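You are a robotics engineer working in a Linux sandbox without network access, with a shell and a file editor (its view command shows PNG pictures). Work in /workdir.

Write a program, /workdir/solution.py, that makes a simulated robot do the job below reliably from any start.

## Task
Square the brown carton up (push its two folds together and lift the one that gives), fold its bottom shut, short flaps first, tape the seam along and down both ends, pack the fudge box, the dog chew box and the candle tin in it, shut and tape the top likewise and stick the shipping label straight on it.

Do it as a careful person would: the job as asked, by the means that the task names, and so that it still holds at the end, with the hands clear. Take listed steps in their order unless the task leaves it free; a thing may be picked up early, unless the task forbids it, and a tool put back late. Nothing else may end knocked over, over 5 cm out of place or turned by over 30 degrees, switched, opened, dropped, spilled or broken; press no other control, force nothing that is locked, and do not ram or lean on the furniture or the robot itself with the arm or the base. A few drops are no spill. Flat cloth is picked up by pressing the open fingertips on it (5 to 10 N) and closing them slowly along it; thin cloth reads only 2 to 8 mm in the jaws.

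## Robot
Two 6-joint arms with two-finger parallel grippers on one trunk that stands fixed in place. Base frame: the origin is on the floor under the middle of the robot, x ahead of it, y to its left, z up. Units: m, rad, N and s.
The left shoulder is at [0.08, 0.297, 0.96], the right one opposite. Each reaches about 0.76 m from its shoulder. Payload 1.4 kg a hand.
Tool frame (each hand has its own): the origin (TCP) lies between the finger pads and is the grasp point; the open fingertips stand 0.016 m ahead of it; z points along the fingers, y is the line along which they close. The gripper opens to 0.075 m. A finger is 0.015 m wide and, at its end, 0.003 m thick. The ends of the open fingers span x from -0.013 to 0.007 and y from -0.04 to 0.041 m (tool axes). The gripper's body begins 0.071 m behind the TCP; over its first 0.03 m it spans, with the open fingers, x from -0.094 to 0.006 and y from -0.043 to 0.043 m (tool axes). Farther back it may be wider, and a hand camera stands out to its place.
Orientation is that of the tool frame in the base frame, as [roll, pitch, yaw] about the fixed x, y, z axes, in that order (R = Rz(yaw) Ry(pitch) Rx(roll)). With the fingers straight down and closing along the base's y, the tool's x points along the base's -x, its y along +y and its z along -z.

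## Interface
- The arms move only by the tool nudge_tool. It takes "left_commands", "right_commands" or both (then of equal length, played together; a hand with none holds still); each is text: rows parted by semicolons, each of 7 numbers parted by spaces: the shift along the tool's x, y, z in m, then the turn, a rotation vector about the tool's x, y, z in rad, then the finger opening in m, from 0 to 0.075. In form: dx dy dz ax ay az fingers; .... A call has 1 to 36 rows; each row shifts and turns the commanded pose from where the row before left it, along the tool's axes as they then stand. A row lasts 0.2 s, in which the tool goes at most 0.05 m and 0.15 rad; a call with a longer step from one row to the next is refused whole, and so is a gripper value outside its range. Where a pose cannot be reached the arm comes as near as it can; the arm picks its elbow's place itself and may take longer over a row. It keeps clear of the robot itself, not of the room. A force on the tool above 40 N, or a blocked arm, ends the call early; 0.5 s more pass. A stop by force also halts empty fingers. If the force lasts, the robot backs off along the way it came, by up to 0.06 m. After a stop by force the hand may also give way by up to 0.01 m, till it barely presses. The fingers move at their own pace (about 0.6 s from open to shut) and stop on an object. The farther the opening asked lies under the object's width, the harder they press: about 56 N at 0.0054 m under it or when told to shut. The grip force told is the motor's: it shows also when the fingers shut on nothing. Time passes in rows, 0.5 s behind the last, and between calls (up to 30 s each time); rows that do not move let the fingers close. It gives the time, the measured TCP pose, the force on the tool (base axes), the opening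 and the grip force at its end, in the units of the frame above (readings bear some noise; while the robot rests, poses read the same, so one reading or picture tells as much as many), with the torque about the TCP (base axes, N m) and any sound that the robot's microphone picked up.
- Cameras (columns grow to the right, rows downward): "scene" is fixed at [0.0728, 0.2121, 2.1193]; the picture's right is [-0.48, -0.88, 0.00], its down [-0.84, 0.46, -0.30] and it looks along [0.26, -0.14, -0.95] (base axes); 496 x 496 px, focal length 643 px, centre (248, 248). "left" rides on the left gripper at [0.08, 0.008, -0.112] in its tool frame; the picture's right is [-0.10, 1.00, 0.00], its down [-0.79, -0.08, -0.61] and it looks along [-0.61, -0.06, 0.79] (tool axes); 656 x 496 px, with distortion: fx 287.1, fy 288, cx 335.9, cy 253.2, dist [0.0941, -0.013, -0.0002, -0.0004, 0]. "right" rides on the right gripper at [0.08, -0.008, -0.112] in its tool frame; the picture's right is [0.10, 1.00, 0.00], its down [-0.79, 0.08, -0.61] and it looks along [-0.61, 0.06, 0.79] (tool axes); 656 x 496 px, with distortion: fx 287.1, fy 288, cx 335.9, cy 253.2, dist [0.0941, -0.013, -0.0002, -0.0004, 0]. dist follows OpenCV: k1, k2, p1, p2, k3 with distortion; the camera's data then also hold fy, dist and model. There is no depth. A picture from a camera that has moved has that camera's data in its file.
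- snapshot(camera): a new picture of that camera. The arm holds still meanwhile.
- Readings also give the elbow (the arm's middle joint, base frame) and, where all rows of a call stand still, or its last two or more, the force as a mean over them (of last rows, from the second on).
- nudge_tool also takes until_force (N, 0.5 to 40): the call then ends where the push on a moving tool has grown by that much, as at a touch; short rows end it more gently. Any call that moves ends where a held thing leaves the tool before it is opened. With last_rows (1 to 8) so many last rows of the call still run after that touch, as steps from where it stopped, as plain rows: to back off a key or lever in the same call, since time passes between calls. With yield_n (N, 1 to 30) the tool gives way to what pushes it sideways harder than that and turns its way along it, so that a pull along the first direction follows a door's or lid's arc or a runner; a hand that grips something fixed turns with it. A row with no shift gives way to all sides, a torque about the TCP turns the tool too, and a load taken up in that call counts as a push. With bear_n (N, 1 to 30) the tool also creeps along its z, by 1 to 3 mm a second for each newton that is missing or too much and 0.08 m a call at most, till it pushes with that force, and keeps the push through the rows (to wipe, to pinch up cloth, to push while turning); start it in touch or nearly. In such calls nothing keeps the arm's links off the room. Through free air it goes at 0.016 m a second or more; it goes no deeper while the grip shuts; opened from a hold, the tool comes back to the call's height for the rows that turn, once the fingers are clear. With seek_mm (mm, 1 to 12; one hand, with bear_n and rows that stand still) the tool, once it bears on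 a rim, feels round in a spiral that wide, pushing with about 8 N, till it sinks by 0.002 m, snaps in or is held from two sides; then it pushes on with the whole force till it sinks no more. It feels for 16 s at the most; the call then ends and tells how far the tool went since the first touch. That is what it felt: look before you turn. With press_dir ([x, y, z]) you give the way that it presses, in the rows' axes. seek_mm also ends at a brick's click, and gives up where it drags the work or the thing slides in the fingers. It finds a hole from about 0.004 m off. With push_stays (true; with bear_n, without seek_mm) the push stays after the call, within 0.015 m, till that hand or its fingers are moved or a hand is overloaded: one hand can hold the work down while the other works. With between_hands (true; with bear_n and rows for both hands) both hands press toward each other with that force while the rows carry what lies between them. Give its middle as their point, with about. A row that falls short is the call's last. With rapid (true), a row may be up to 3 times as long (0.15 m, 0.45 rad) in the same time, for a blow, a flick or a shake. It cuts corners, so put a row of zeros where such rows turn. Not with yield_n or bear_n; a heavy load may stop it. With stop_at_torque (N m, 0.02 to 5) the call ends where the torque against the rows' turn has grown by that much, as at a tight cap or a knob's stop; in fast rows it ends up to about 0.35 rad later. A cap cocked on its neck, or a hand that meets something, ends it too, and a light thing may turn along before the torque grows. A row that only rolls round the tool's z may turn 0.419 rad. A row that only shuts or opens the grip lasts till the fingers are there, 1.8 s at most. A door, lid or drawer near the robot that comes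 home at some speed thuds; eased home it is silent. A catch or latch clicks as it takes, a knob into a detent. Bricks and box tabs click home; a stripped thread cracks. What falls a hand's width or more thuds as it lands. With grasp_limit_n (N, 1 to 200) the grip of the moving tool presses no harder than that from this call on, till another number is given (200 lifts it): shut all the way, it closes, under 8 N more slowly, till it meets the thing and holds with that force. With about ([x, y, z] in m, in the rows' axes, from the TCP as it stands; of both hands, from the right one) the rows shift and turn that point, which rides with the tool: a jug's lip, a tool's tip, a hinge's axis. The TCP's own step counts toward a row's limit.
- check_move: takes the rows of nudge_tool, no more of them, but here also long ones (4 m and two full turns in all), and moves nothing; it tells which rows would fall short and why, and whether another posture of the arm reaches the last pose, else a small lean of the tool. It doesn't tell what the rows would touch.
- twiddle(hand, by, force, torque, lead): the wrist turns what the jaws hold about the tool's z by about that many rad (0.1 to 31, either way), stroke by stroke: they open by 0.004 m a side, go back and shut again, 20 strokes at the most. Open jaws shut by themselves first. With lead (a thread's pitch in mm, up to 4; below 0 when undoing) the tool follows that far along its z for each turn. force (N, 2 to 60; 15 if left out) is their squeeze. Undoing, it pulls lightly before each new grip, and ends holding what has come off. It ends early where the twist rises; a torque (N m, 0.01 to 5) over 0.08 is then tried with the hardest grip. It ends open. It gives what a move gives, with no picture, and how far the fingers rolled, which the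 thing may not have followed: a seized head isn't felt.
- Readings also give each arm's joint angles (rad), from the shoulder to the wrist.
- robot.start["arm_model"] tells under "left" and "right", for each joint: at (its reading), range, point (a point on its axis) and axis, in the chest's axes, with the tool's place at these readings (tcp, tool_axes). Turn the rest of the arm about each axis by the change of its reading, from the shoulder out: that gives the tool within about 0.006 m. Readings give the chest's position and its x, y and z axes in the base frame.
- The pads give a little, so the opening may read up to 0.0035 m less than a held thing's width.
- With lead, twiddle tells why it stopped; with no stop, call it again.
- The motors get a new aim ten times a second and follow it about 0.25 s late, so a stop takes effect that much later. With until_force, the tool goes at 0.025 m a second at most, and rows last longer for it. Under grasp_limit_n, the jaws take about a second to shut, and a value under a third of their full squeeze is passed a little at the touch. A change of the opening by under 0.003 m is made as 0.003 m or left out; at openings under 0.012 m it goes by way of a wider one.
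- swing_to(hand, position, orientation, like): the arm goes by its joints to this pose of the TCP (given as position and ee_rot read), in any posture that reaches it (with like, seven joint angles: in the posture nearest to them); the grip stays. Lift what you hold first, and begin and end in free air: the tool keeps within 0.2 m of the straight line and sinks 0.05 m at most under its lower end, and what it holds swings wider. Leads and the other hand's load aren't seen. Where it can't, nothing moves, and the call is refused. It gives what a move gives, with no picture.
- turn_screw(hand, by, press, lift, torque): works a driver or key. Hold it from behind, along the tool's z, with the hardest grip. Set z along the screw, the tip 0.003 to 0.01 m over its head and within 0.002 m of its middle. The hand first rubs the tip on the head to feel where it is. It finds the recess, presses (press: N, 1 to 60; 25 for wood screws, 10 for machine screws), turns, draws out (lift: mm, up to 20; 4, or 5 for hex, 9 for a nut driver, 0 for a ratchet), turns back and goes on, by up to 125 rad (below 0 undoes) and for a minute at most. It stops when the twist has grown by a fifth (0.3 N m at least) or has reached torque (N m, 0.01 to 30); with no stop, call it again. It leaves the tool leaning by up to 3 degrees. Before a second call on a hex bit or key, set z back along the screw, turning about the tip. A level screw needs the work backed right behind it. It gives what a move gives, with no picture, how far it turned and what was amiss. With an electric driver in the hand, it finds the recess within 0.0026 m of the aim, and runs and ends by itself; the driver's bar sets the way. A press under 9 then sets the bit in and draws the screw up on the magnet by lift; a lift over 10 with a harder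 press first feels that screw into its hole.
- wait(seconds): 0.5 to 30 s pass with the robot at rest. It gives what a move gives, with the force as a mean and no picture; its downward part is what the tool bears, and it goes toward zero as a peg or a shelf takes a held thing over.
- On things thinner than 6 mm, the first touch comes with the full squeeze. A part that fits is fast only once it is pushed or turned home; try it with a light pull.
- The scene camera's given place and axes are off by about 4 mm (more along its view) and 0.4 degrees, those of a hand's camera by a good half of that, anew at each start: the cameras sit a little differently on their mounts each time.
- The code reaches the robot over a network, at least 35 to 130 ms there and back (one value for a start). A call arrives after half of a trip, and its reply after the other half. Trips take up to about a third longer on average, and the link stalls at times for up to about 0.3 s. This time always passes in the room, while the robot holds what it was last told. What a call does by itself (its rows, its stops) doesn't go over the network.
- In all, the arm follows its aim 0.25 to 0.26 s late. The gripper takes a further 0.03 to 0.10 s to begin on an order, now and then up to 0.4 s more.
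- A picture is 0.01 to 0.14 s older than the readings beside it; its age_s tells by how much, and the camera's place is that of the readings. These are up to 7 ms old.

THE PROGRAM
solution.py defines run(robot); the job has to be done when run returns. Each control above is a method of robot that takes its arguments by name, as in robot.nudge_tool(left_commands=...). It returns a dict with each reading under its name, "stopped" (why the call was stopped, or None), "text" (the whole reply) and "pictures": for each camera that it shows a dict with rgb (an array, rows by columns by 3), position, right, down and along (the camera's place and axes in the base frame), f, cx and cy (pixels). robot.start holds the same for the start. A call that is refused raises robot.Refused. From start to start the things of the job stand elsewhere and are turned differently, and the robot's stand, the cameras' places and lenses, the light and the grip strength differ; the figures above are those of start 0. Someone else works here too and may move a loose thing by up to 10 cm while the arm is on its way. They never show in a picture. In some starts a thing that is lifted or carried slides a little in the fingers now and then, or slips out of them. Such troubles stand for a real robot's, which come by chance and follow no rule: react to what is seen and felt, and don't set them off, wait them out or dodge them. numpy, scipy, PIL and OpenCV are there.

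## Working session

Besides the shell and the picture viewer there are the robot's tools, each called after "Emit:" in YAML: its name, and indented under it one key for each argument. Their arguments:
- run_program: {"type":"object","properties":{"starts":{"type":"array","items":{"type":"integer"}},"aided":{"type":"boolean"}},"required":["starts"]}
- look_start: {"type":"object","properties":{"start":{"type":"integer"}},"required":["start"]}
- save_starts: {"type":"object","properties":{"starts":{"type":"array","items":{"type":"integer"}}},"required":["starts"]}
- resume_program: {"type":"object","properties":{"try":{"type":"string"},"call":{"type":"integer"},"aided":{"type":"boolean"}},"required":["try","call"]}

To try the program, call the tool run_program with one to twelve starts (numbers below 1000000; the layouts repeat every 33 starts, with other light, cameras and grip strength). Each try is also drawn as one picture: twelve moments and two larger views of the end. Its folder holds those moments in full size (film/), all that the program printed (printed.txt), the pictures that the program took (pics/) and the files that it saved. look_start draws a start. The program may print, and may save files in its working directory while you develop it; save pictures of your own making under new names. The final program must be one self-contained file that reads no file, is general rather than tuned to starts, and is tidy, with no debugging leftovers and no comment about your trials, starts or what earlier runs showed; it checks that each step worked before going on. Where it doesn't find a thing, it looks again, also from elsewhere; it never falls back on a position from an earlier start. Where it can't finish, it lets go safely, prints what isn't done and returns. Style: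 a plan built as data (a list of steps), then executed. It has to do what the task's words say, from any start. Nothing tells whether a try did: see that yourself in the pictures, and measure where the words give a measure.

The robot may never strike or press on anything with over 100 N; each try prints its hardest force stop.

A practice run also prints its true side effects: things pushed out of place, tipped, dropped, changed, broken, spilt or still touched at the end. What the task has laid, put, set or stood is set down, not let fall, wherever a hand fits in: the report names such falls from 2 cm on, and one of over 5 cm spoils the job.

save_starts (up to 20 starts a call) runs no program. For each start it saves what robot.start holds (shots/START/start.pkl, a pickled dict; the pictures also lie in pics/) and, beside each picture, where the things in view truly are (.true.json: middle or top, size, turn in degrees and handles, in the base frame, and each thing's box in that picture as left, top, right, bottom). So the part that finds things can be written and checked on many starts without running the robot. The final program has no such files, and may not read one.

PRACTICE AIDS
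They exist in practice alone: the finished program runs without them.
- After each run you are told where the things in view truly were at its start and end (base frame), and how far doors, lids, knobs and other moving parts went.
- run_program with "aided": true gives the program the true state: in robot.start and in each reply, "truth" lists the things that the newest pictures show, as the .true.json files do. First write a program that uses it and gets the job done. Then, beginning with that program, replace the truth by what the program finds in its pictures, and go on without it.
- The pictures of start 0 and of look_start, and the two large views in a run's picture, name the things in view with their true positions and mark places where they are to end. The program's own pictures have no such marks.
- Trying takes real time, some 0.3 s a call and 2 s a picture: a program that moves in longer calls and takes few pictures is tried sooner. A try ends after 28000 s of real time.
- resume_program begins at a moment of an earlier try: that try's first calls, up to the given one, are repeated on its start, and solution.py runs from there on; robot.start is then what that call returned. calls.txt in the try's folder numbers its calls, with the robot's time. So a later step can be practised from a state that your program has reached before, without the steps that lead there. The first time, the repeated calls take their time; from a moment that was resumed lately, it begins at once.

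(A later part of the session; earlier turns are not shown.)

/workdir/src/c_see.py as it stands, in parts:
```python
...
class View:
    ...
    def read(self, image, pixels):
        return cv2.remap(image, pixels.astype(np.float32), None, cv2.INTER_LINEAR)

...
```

```bash
cd /workdir; cat src/g_tape.py src/h_plan.py
```

```text
from f_goods import *

# ---------------------------------------------------------------- taping and labelling
# A stage of the tape gun's way: its speed (m a row), and points with the roller's place along the seam and
# above the top, the gun's tilt, and the force of the carton on the roller along the seam and upward.

TAPE_ON = [(0.02, [(-0.17, -0.042, -20, 0, 0)]),
           (0.008, [(-0.135, -0.042, -20, 0, 0), (-0.135, -0.042, -20, -5, 0)])]
TAPE_UP = [(-0.135, z, -20 + 120 * (z + 0.03), -5, 0) for z in (-0.028, -0.015, -0.005, 0.003, 0.01, 0.017, 0.024)]
TAPE_OVER = [(0.006, [(-0.113, 0.0125, -7, -1, 3), (-0.104, 0.0125, 0, 0, 5)]),
             (0.008, [(-0.05, 0.0125, 5, 0, 5)])]
TAPE_OFF = [(0.008, [(0.03, 0.0125, 15, -0.5, 5), (0.08, 0.0125, 38, -0.5, 5)]),
            (0.007, [(0.11, 0.0125, 44, 0, 5)]),
            (0.005, [(0.122, 0.0125, 48, 0, 4), (0.14, 0.01, 52, 0, 2.5)]),
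            (0.008, [(0.141, -0.015, 52, 0, 0)]),
            (0.008, [(0.135, -0.017, 52, 5, 0)]),
            (0.008, [(0.135, -0.028, 52, 5, 0)]),
            (0.008, [(0.135, -0.045, 52, 5, 0)]),
            (0.008, [(0.135, -0.045, 36, 4, 0)]),
            (0.015, [(0.145, -0.045, 34, 0, 0), (0.17, -0.04, 30, 0, 0), (0.19, 0, 20, 0, 0), (0.17, 0.06, 10, 0, 0)]),
            (0.025, [(0, 0.06, 0, 0, 0), (-0.2, 0.05, -5, 0, 0)])]
WELL_TAPED = np.array([0.75, 0.98, 0.75])


def ready_gun(bench):
    """Lays the tape gun on the board so that it can be taken for taping."""
    lay_gun_flat(bench)
    if best_grasp(bench, GUN, [TAPING_GRASP], bench.place(GUN)) is None:
        move_gun(bench, gun_berth(bench))


def take_gun(bench):
    """Lifts the tape gun, turns it nose down and looks how it sits in the fingers."""
    rig = bench.rig
    H = pick(bench, GUN, [TAPING_GRASP])
    rig.move(step=0.02, right=shifted(rig.aimed("right"), UP * 0.15))
    rig.move(turn=5.7, rest=3, right=loaded(bench, GUN_READY))
    check_held(bench)
    views, T = bench.look("right", "scene"), rig.at("right")

    def shape(x):
        return {"red": [carried(T @ twist(x) @ inverse(H), piece) for piece in THINGS[GUN].pieces]}
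    x = climb(views, shape, np.zeros(6), [0.004, 0, 0.004, 0, 0.05, 0])
    fit = refine(views, shape, x, [0.006, 0.001, 0.004, 0.01, 0.1, 0.01], mean=np.zeros(6))
    bench.held = bench.held._replace(grasp=H @ inverse(twist(fit.x)))
    if fit.support < WELL_SEEN or abs(fit.x[4]) > 0.35:
        raise Trouble("the tape gun sits askew in the fingers")


def return_gun(bench):
    lay_gun_flat(bench)
    move_gun(bench, bench.homes[GUN])


def hold_shut(bench):
    """Presses both long flaps down with the open left fingers, one on each."""
    rig, C = bench.rig, frame(bench.carton, bench.shape.hinge + 0.002)

    def hand(height, force):
        return rig.pushing("left", C @ tip([0, 0.07, height], dipped(-Y, 62), x=Y), -UP * force)
    bench.travel({"left": OPEN}, left=hand(0.11, 0))
    rig.move(rest=1, left=hand(0.075, 0))
    rig.move(step=0.015, left=[hand(0.04, 2), hand(0.025, 6)])
    rig.move(step=0.008, rest=2, jaws={"left": 0.055}, left=hand(0, 16))
    if rig.fingertips("left")[2] > C[2, 3] + 0.012:
        raise Trouble("the long flaps do not go flat")
    bench.carton[4:] = 90, 86, 90, 86
    bench.find_carton(["right"], steps=(0.008, 0.008, 4, 0, 0, 0, 0, 0))


def tape_seam(bench):
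    """Tapes the seam, unless the tape is on already."""
    ready_gun(bench)
    if min(bench.carton[[5, 7]]) > 70 and is_taped(bench):
        return
    bench.carton[[5, 7]] = 50
    slide(bench, "taping")
    hold_shut(bench)
    take_gun(bench)
    roll_strip(bench)
    put_back(bench)
    if not is_taped(bench):
        raise Trouble("the tape does not run along the seam and down both ends")


def roll_strip(bench):
    """Rolls one strip up the right end, along the seam and down the left end, while the left hand steadies."""
    rig, C = bench.rig, frame(bench.carton, bench.shape.hinge + 0.002)
    beside = tip(carried(C, [0.062, 0.05, 0]), dipped(level(-100), 33), x=level(80))

    def gun(y, z, tilt, along, up):
        return loaded(bench, C @ rolling(y, z, tilt), C[:3, :3] @ [0, along, up])

    def steadying(along):
        return rig.pushing("left", beside, C[:3, :3] @ [0, 0.7 * max(along, 0), -14])

    def roller():
        return carried(inverse(C) @ rig.at("right") @ inverse(bench.held.grasp), ROLLER)
    for speed, points in TAPE_ON:
        rig.move(step=speed, rest=1, right=[gun(*point) for point in points])
    wall = roller()[1]
    for point in TAPE_UP:
        rig.move(step=0.008, rest=1, right=gun(*point))
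        if roller()[1] > wall + 0.012 and roller()[2] > 0:
            break
    for speed, points in TAPE_OVER:
        rig.move(step=speed, rest=1, right=[gun(*point) for point in points])
        if roller()[2] < 0:
            raise Trouble("the roller does not come over the edge")
    rig.move(left=[shifted(rig.at("left"), UP * 0.03), shifted(beside, UP * 0.04)])
    rig.move(step=0.012, rest=1, jaws={"left": 0}, left=steadying(0))
    for speed, points in TAPE_OFF:
        rig.move(step=speed, rest=1, right=[gun(*point) for point in points], left=[steadying(point[3]) for point in points])
    rig.move(step=0.02, left=[rig.at("left"), shifted(rig.at("left"), UP * 0.06)])
    bench.carton[4:] = 90


def is_taped(bench):
    """Looks at the strip, if need be also from squarely before the carton's ends."""
    views = bench.find_carton(steps=(0.008, 0.008, 4, 0, 0, 10, 0, 10))
    if np.all(tape_cover(bench, views) > WELL_TAPED):
        return True
    bench.watch(HANDS, frame(bench.carton, bench.shape.hinge)[:3, 3], (0, 0.4, 0.2), bench.carton[2] / 2)
    return np.all(tape_cover(bench, views + bench.look(*HANDS)) > WELL_TAPED)


def tape_cover(bench, views):
    """The shares of the right end's top 3 cm, the seam and the left end's top 3 cm that show tape."""
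    C = frame(bench.carton, bench.shape.hinge + 0.002)
    down = np.outer(np.linspace(-0.03, -0.004, 8), UP)
    stretches = [(down - HALF_LENGTH * Y, -Y), (np.outer(np.linspace(-0.116, 0.116, 80), Y), UP), (down + HALF_LENGTH * Y, Y)]
    shares = []
    for points, normal in stretches:
        votes = np.zeros(len(points))
        for view in views:
            facing = unit(carried(inverse(C), view.place[:3, 3]) - points.mean(0)) @ normal
            pixels = view.project(carried(C, points[:, None] + np.outer([-0.06, -0.012, 0.012, 0.06], X)))
            redness = view.read(view.tint, pixels)[..., 0]
            taped = redness[:, 1:3].max(axis=1) > redness[:, [0, 3]].mean(axis=1) + 0.06
            votes += (facing > 0.2) * facing * view.read(view.free, pixels).all(axis=1) * np.where(taped, 1, -1)
        shares.append(np.mean(votes[votes != 0] > 0) if votes.any() else 0.0)
    return shares


def label_spot(bench):
    """The label's place in the middle of the far flap."""
    return frame(bench.carton, UPRIGHT + 0.0025) @ pose([0.04, 0, 0])


def label_presser(bench, x, y, height, force=0.0):
    return bench.rig.pushing("right", tip(carried(label_spot(bench), [x, y, height]), dipped(Y, 60), x=-Y), -UP * force)


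def peel_label(bench):
    """Pinches the label's free end and peels it off its feeder."""
    rig = bench.rig
    bench.park("right")
    bench.find(LABEL)
    F = frame(bench.places[LABEL], 0.075)
    T = tip([-0.041, 0, -0.003], dipped(X, 18), y=-UP)
    ready = F @ shifted(T, [-0.035, 0, 0.008])
    bench.travel({"left": 0.03}, left=F @ shifted(T, [-0.06, 0, 0.1]))
    rig.move(rest=1, left=ready)
    rig.settle("left", ready)
    corrected = rig.settle("left", ready)
    rig.move(step=0.01, rest=1, left=corrected(F @ T))
    rig.grip(200, left=0)
    rig.move(step=0.005, rest=1, left=corrected(F @ shifted(T, [-0.005, 0, 0.015])))
    rig.move(step=0.012, left=[corrected(F @ shifted(T, d)) for d in ([-0.03, 0, 0.06], [-0.05, 0, 0.13])])
    view, = bench.look("left")
    if view.share("white", carried(F, box(np.linspace(-0.05, 0.05, 11), np.linspace(-0.03, 0.03, 7), [0]))) > 0.4:
        raise Trouble("the label stays on its feeder")


def lay_label(bench):
    """Lays the label along the far flap, far end first, and holds it there while the left fingers slip off."""
    rig, M = bench.rig, label_spot(bench)

    def laying(height):
        return M @ tip([0, np.sqrt(0.098 ** 2 - min(height, 0.056) ** 2) - 0.057, height + 0.003], dipped(-Y, 18), y=-UP)
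    rig.move(rest=1, left=[shifted(laying(0.12), 0.03 * M[:3, 1]), laying(0.075)])
    corrected = rig.settle("left", laying(0.075))
    for heights in ((0.056, 0.045, 0.03), (0.015, 0)):
        rig.move(step=0.006, rest=1, left=[corrected(laying(height)) for height in heights])
    bench.travel({"right": 0}, right=label_presser(bench, 0, -0.02, 0.03))
    rig.move(step=0.008, rest=1, right=label_presser(bench, 0, -0.02, 0, 6))
    rig.grip(left=0.012)
    rig.move(step=0.008, left=[shifted(rig.aimed("left"), M[:3, :3] @ d) for d in ([0, 0.03, 0.006], [0, 0.08, 0.03])])
    bench.park("left")
    rig.move(step=0.015, right=label_presser(bench, 0, -0.02, 0.04))


def press_label(bench):
    """Presses the label on all over, and looks whether it lies straight."""
    for spot in [(-0.02, -0.04), (0.02, -0.04), (0.02, 0), (-0.02, 0), (-0.02, 0.04), (0.02, 0.04)]:
        above, pressing = label_presser(bench, *spot, 0.015), label_presser(bench, *spot, 0, 6)
        bench.travel({"right": 0}, right=above)
        bench.rig.move(step=0.012, right=[pressing] * 4 + [above])
    views = bench.find_carton(steps=(0.008, 0.008, 4, 0, 0, 0, 0, 0))
    if not any(label_is_straight(bench, view) for view in views):
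        raise Trouble("the label does not lie straight on the carton")


def label_is_straight(bench, view):
    def shape(x):
        return {"white": [carried(frame(x, UPRIGHT + 0.003 - 0.075), LABEL_FACE)]}
    x = climb([view], shape, np.r_[label_spot(bench)[:2, 3], bench.carton[2] + 90], [0.01, 0.01, 6])
    fit = refine([view], shape, x, [0.02, 0.02, 10])
    return fit.support > WELL_SEEN and doubt(fit) < 0.003 and abs(wrap(fit.x[2] - bench.carton[2], 90)) < 6
from g_tape import *

# ---------------------------------------------------------------- the plan

Step = namedtuple("Step", "words action arguments", defaults=[()])
TRIES = 7
PLAN = [Step("calibrate and find the things", Bench.survey),
        Step("make room", make_room),
        Step("square the carton up", square_up),
        Step("set the walls square", true_up),
        Step("stand the carton bottom up", stand_up),
        Step("fold the short bottom flaps", fold_short_flaps),
        Step("fold the long bottom flaps", fold_long_flaps),
        Step("press them flat", press_long_flaps),
        Step("turn the carton for taping", slide, ["taping"]),
        Step("tape the bottom", tape_seam),
        Step("turn the carton back", slide, ["turning"]),
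        Step("turn the carton over", turn_over),
        Step("pack the fudge box", pack, [FUDGE]),
        Step("pack the dog chew box", pack, [CHEWS]),
        Step("pack the candle tin", pack, [TIN]),
        Step("fold the short top flaps", fold_short_flaps),
        Step("fold the long top flaps", fold_long_flaps),
        Step("press them flat", press_long_flaps),
        Step("turn the carton for taping", slide, ["taping"]),
        Step("tape the top", tape_seam),
        Step("put the tape gun back", return_gun),
        Step("peel the label off", peel_label),
        Step("lay it on the carton", lay_label),
        Step("press it on", press_label),
        Step("clear the hands", Bench.park, HANDS)]


def let_go(bench):
    """Sets down whatever the hands hold, and takes them clear of the work."""
    rig, way_back, bench.way_back = bench.rig, bench.way_back, []
    for move in way_back:
        rig.move(step=0.015, turn=5, rest=1, **move)
    rig.wait(1.5)
    holding = [bench.held.hand] if bench.held and still_held(bench) else []
    bench.held = bench.held if holding else None
    ways = {h: shifted(rig.at(h), 0.04 * (UP - rig.at(h)[:3, 2])) for h in HANDS if h not in holding}
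    rig.move(jaws={h: min(OPEN, max(0.035, rig.width(h) + 0.012)) for h in ways}, grasp_limit=200, **{h: rig.at(h) for h in ways})
    rig.move(step=0.015, **ways)
    bench.park(*ways)
    if holding:
        put_back(bench)
        bench.park(*holding)
    rig.anchor(*HANDS)


def attempt(bench, action, *arguments):
    """Gives what went wrong in the action, or None."""
    try:
        action(bench, *arguments)
    except (Trouble, bench.rig.robot.Refused) as trouble:
        return str(trouble)
    return None


def perform(bench, step):
    """Does one step; if it goes wrong, lets go, looks at the carton again and tries anew."""
    for bench.failed_tries in range(TRIES):
        problem = attempt(bench, step.action, *step.arguments)
        if not problem:
            break
        any(attempt(bench, let_go) is None for _ in range(TRIES))
        if step is not PLAN[0] and attempt(bench, Bench.find_carton_anew):
            break
    return problem


def run(robot):
    bench = Bench(robot)
    for index, step in enumerate(PLAN):
        problem = perform(bench, step)
        if problem:
            print("Stopped, since %s. Not done: %s." % (problem, "; ".join(s.words for s in PLAN[index:])))
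            return
    print("The carton is packed, taped and labelled.")
```

```bash
cd /workdir; mkdir -p src_over && cp src/*.py src_over/; cp src_114/c_see.py src_114/d_bench.py src_114/f_goods.py src/; dev/mk.sh final; rm -rf src_117; cp -r src src_117; cp solution.py final_117.py; diff final_114.py solution.py; python3 -c "
import ast;ast.parse(open('solution.py').read())"; python3 -m pyflakes solution.py 2>/dev/null | head; grep -n "open(\|pickle\|truth\|VERBOSE\|RESUME" solution.py; python3 -c "
for s in [228]+list(range(230,243)): print(s, s%33)"
```

```text
1859 lines
1591a1592
> WELL_TAPED = np.array([0.75, 0.98, 0.75])
1690,1693c1691,1694
<     if min(tape_cover(bench, views)) < 0.75:
<         bench.watch(HANDS, frame(bench.carton, bench.shape.hinge)[:3, 3], (0, 0.4, 0.2), bench.carton[2] / 2)
<         views += bench.look(*HANDS)
<     return min(tape_cover(bench, views)) > 0.75
---
>     if np.all(tape_cover(bench, views) > WELL_TAPED):
>         return True
>     bench.watch(HANDS, frame(bench.carton, bench.shape.hinge)[:3, 3], (0, 0.4, 0.2), bench.carton[2] / 2)
>     return np.all(tape_cover(bench, views + bench.look(*HANDS)) > WELL_TAPED)
1700c1701
<     stretches = [(down - HALF_LENGTH * Y, -Y), (np.outer(np.linspace(-0.115, 0.115, 40), Y), UP), (down + HALF_LENGTH * Y, Y)]
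---
>     stretches = [(down - HALF_LENGTH * Y, -Y), (np.outer(np.linspace(-0.116, 0.116, 80), Y), UP), (down + HALF_LENGTH * Y, Y)]
228 30
230 32
231 0
232 1
233 2
234 3
235 4
236 5
237 6
238 7
239 8
240 9
241 10
242 11
```

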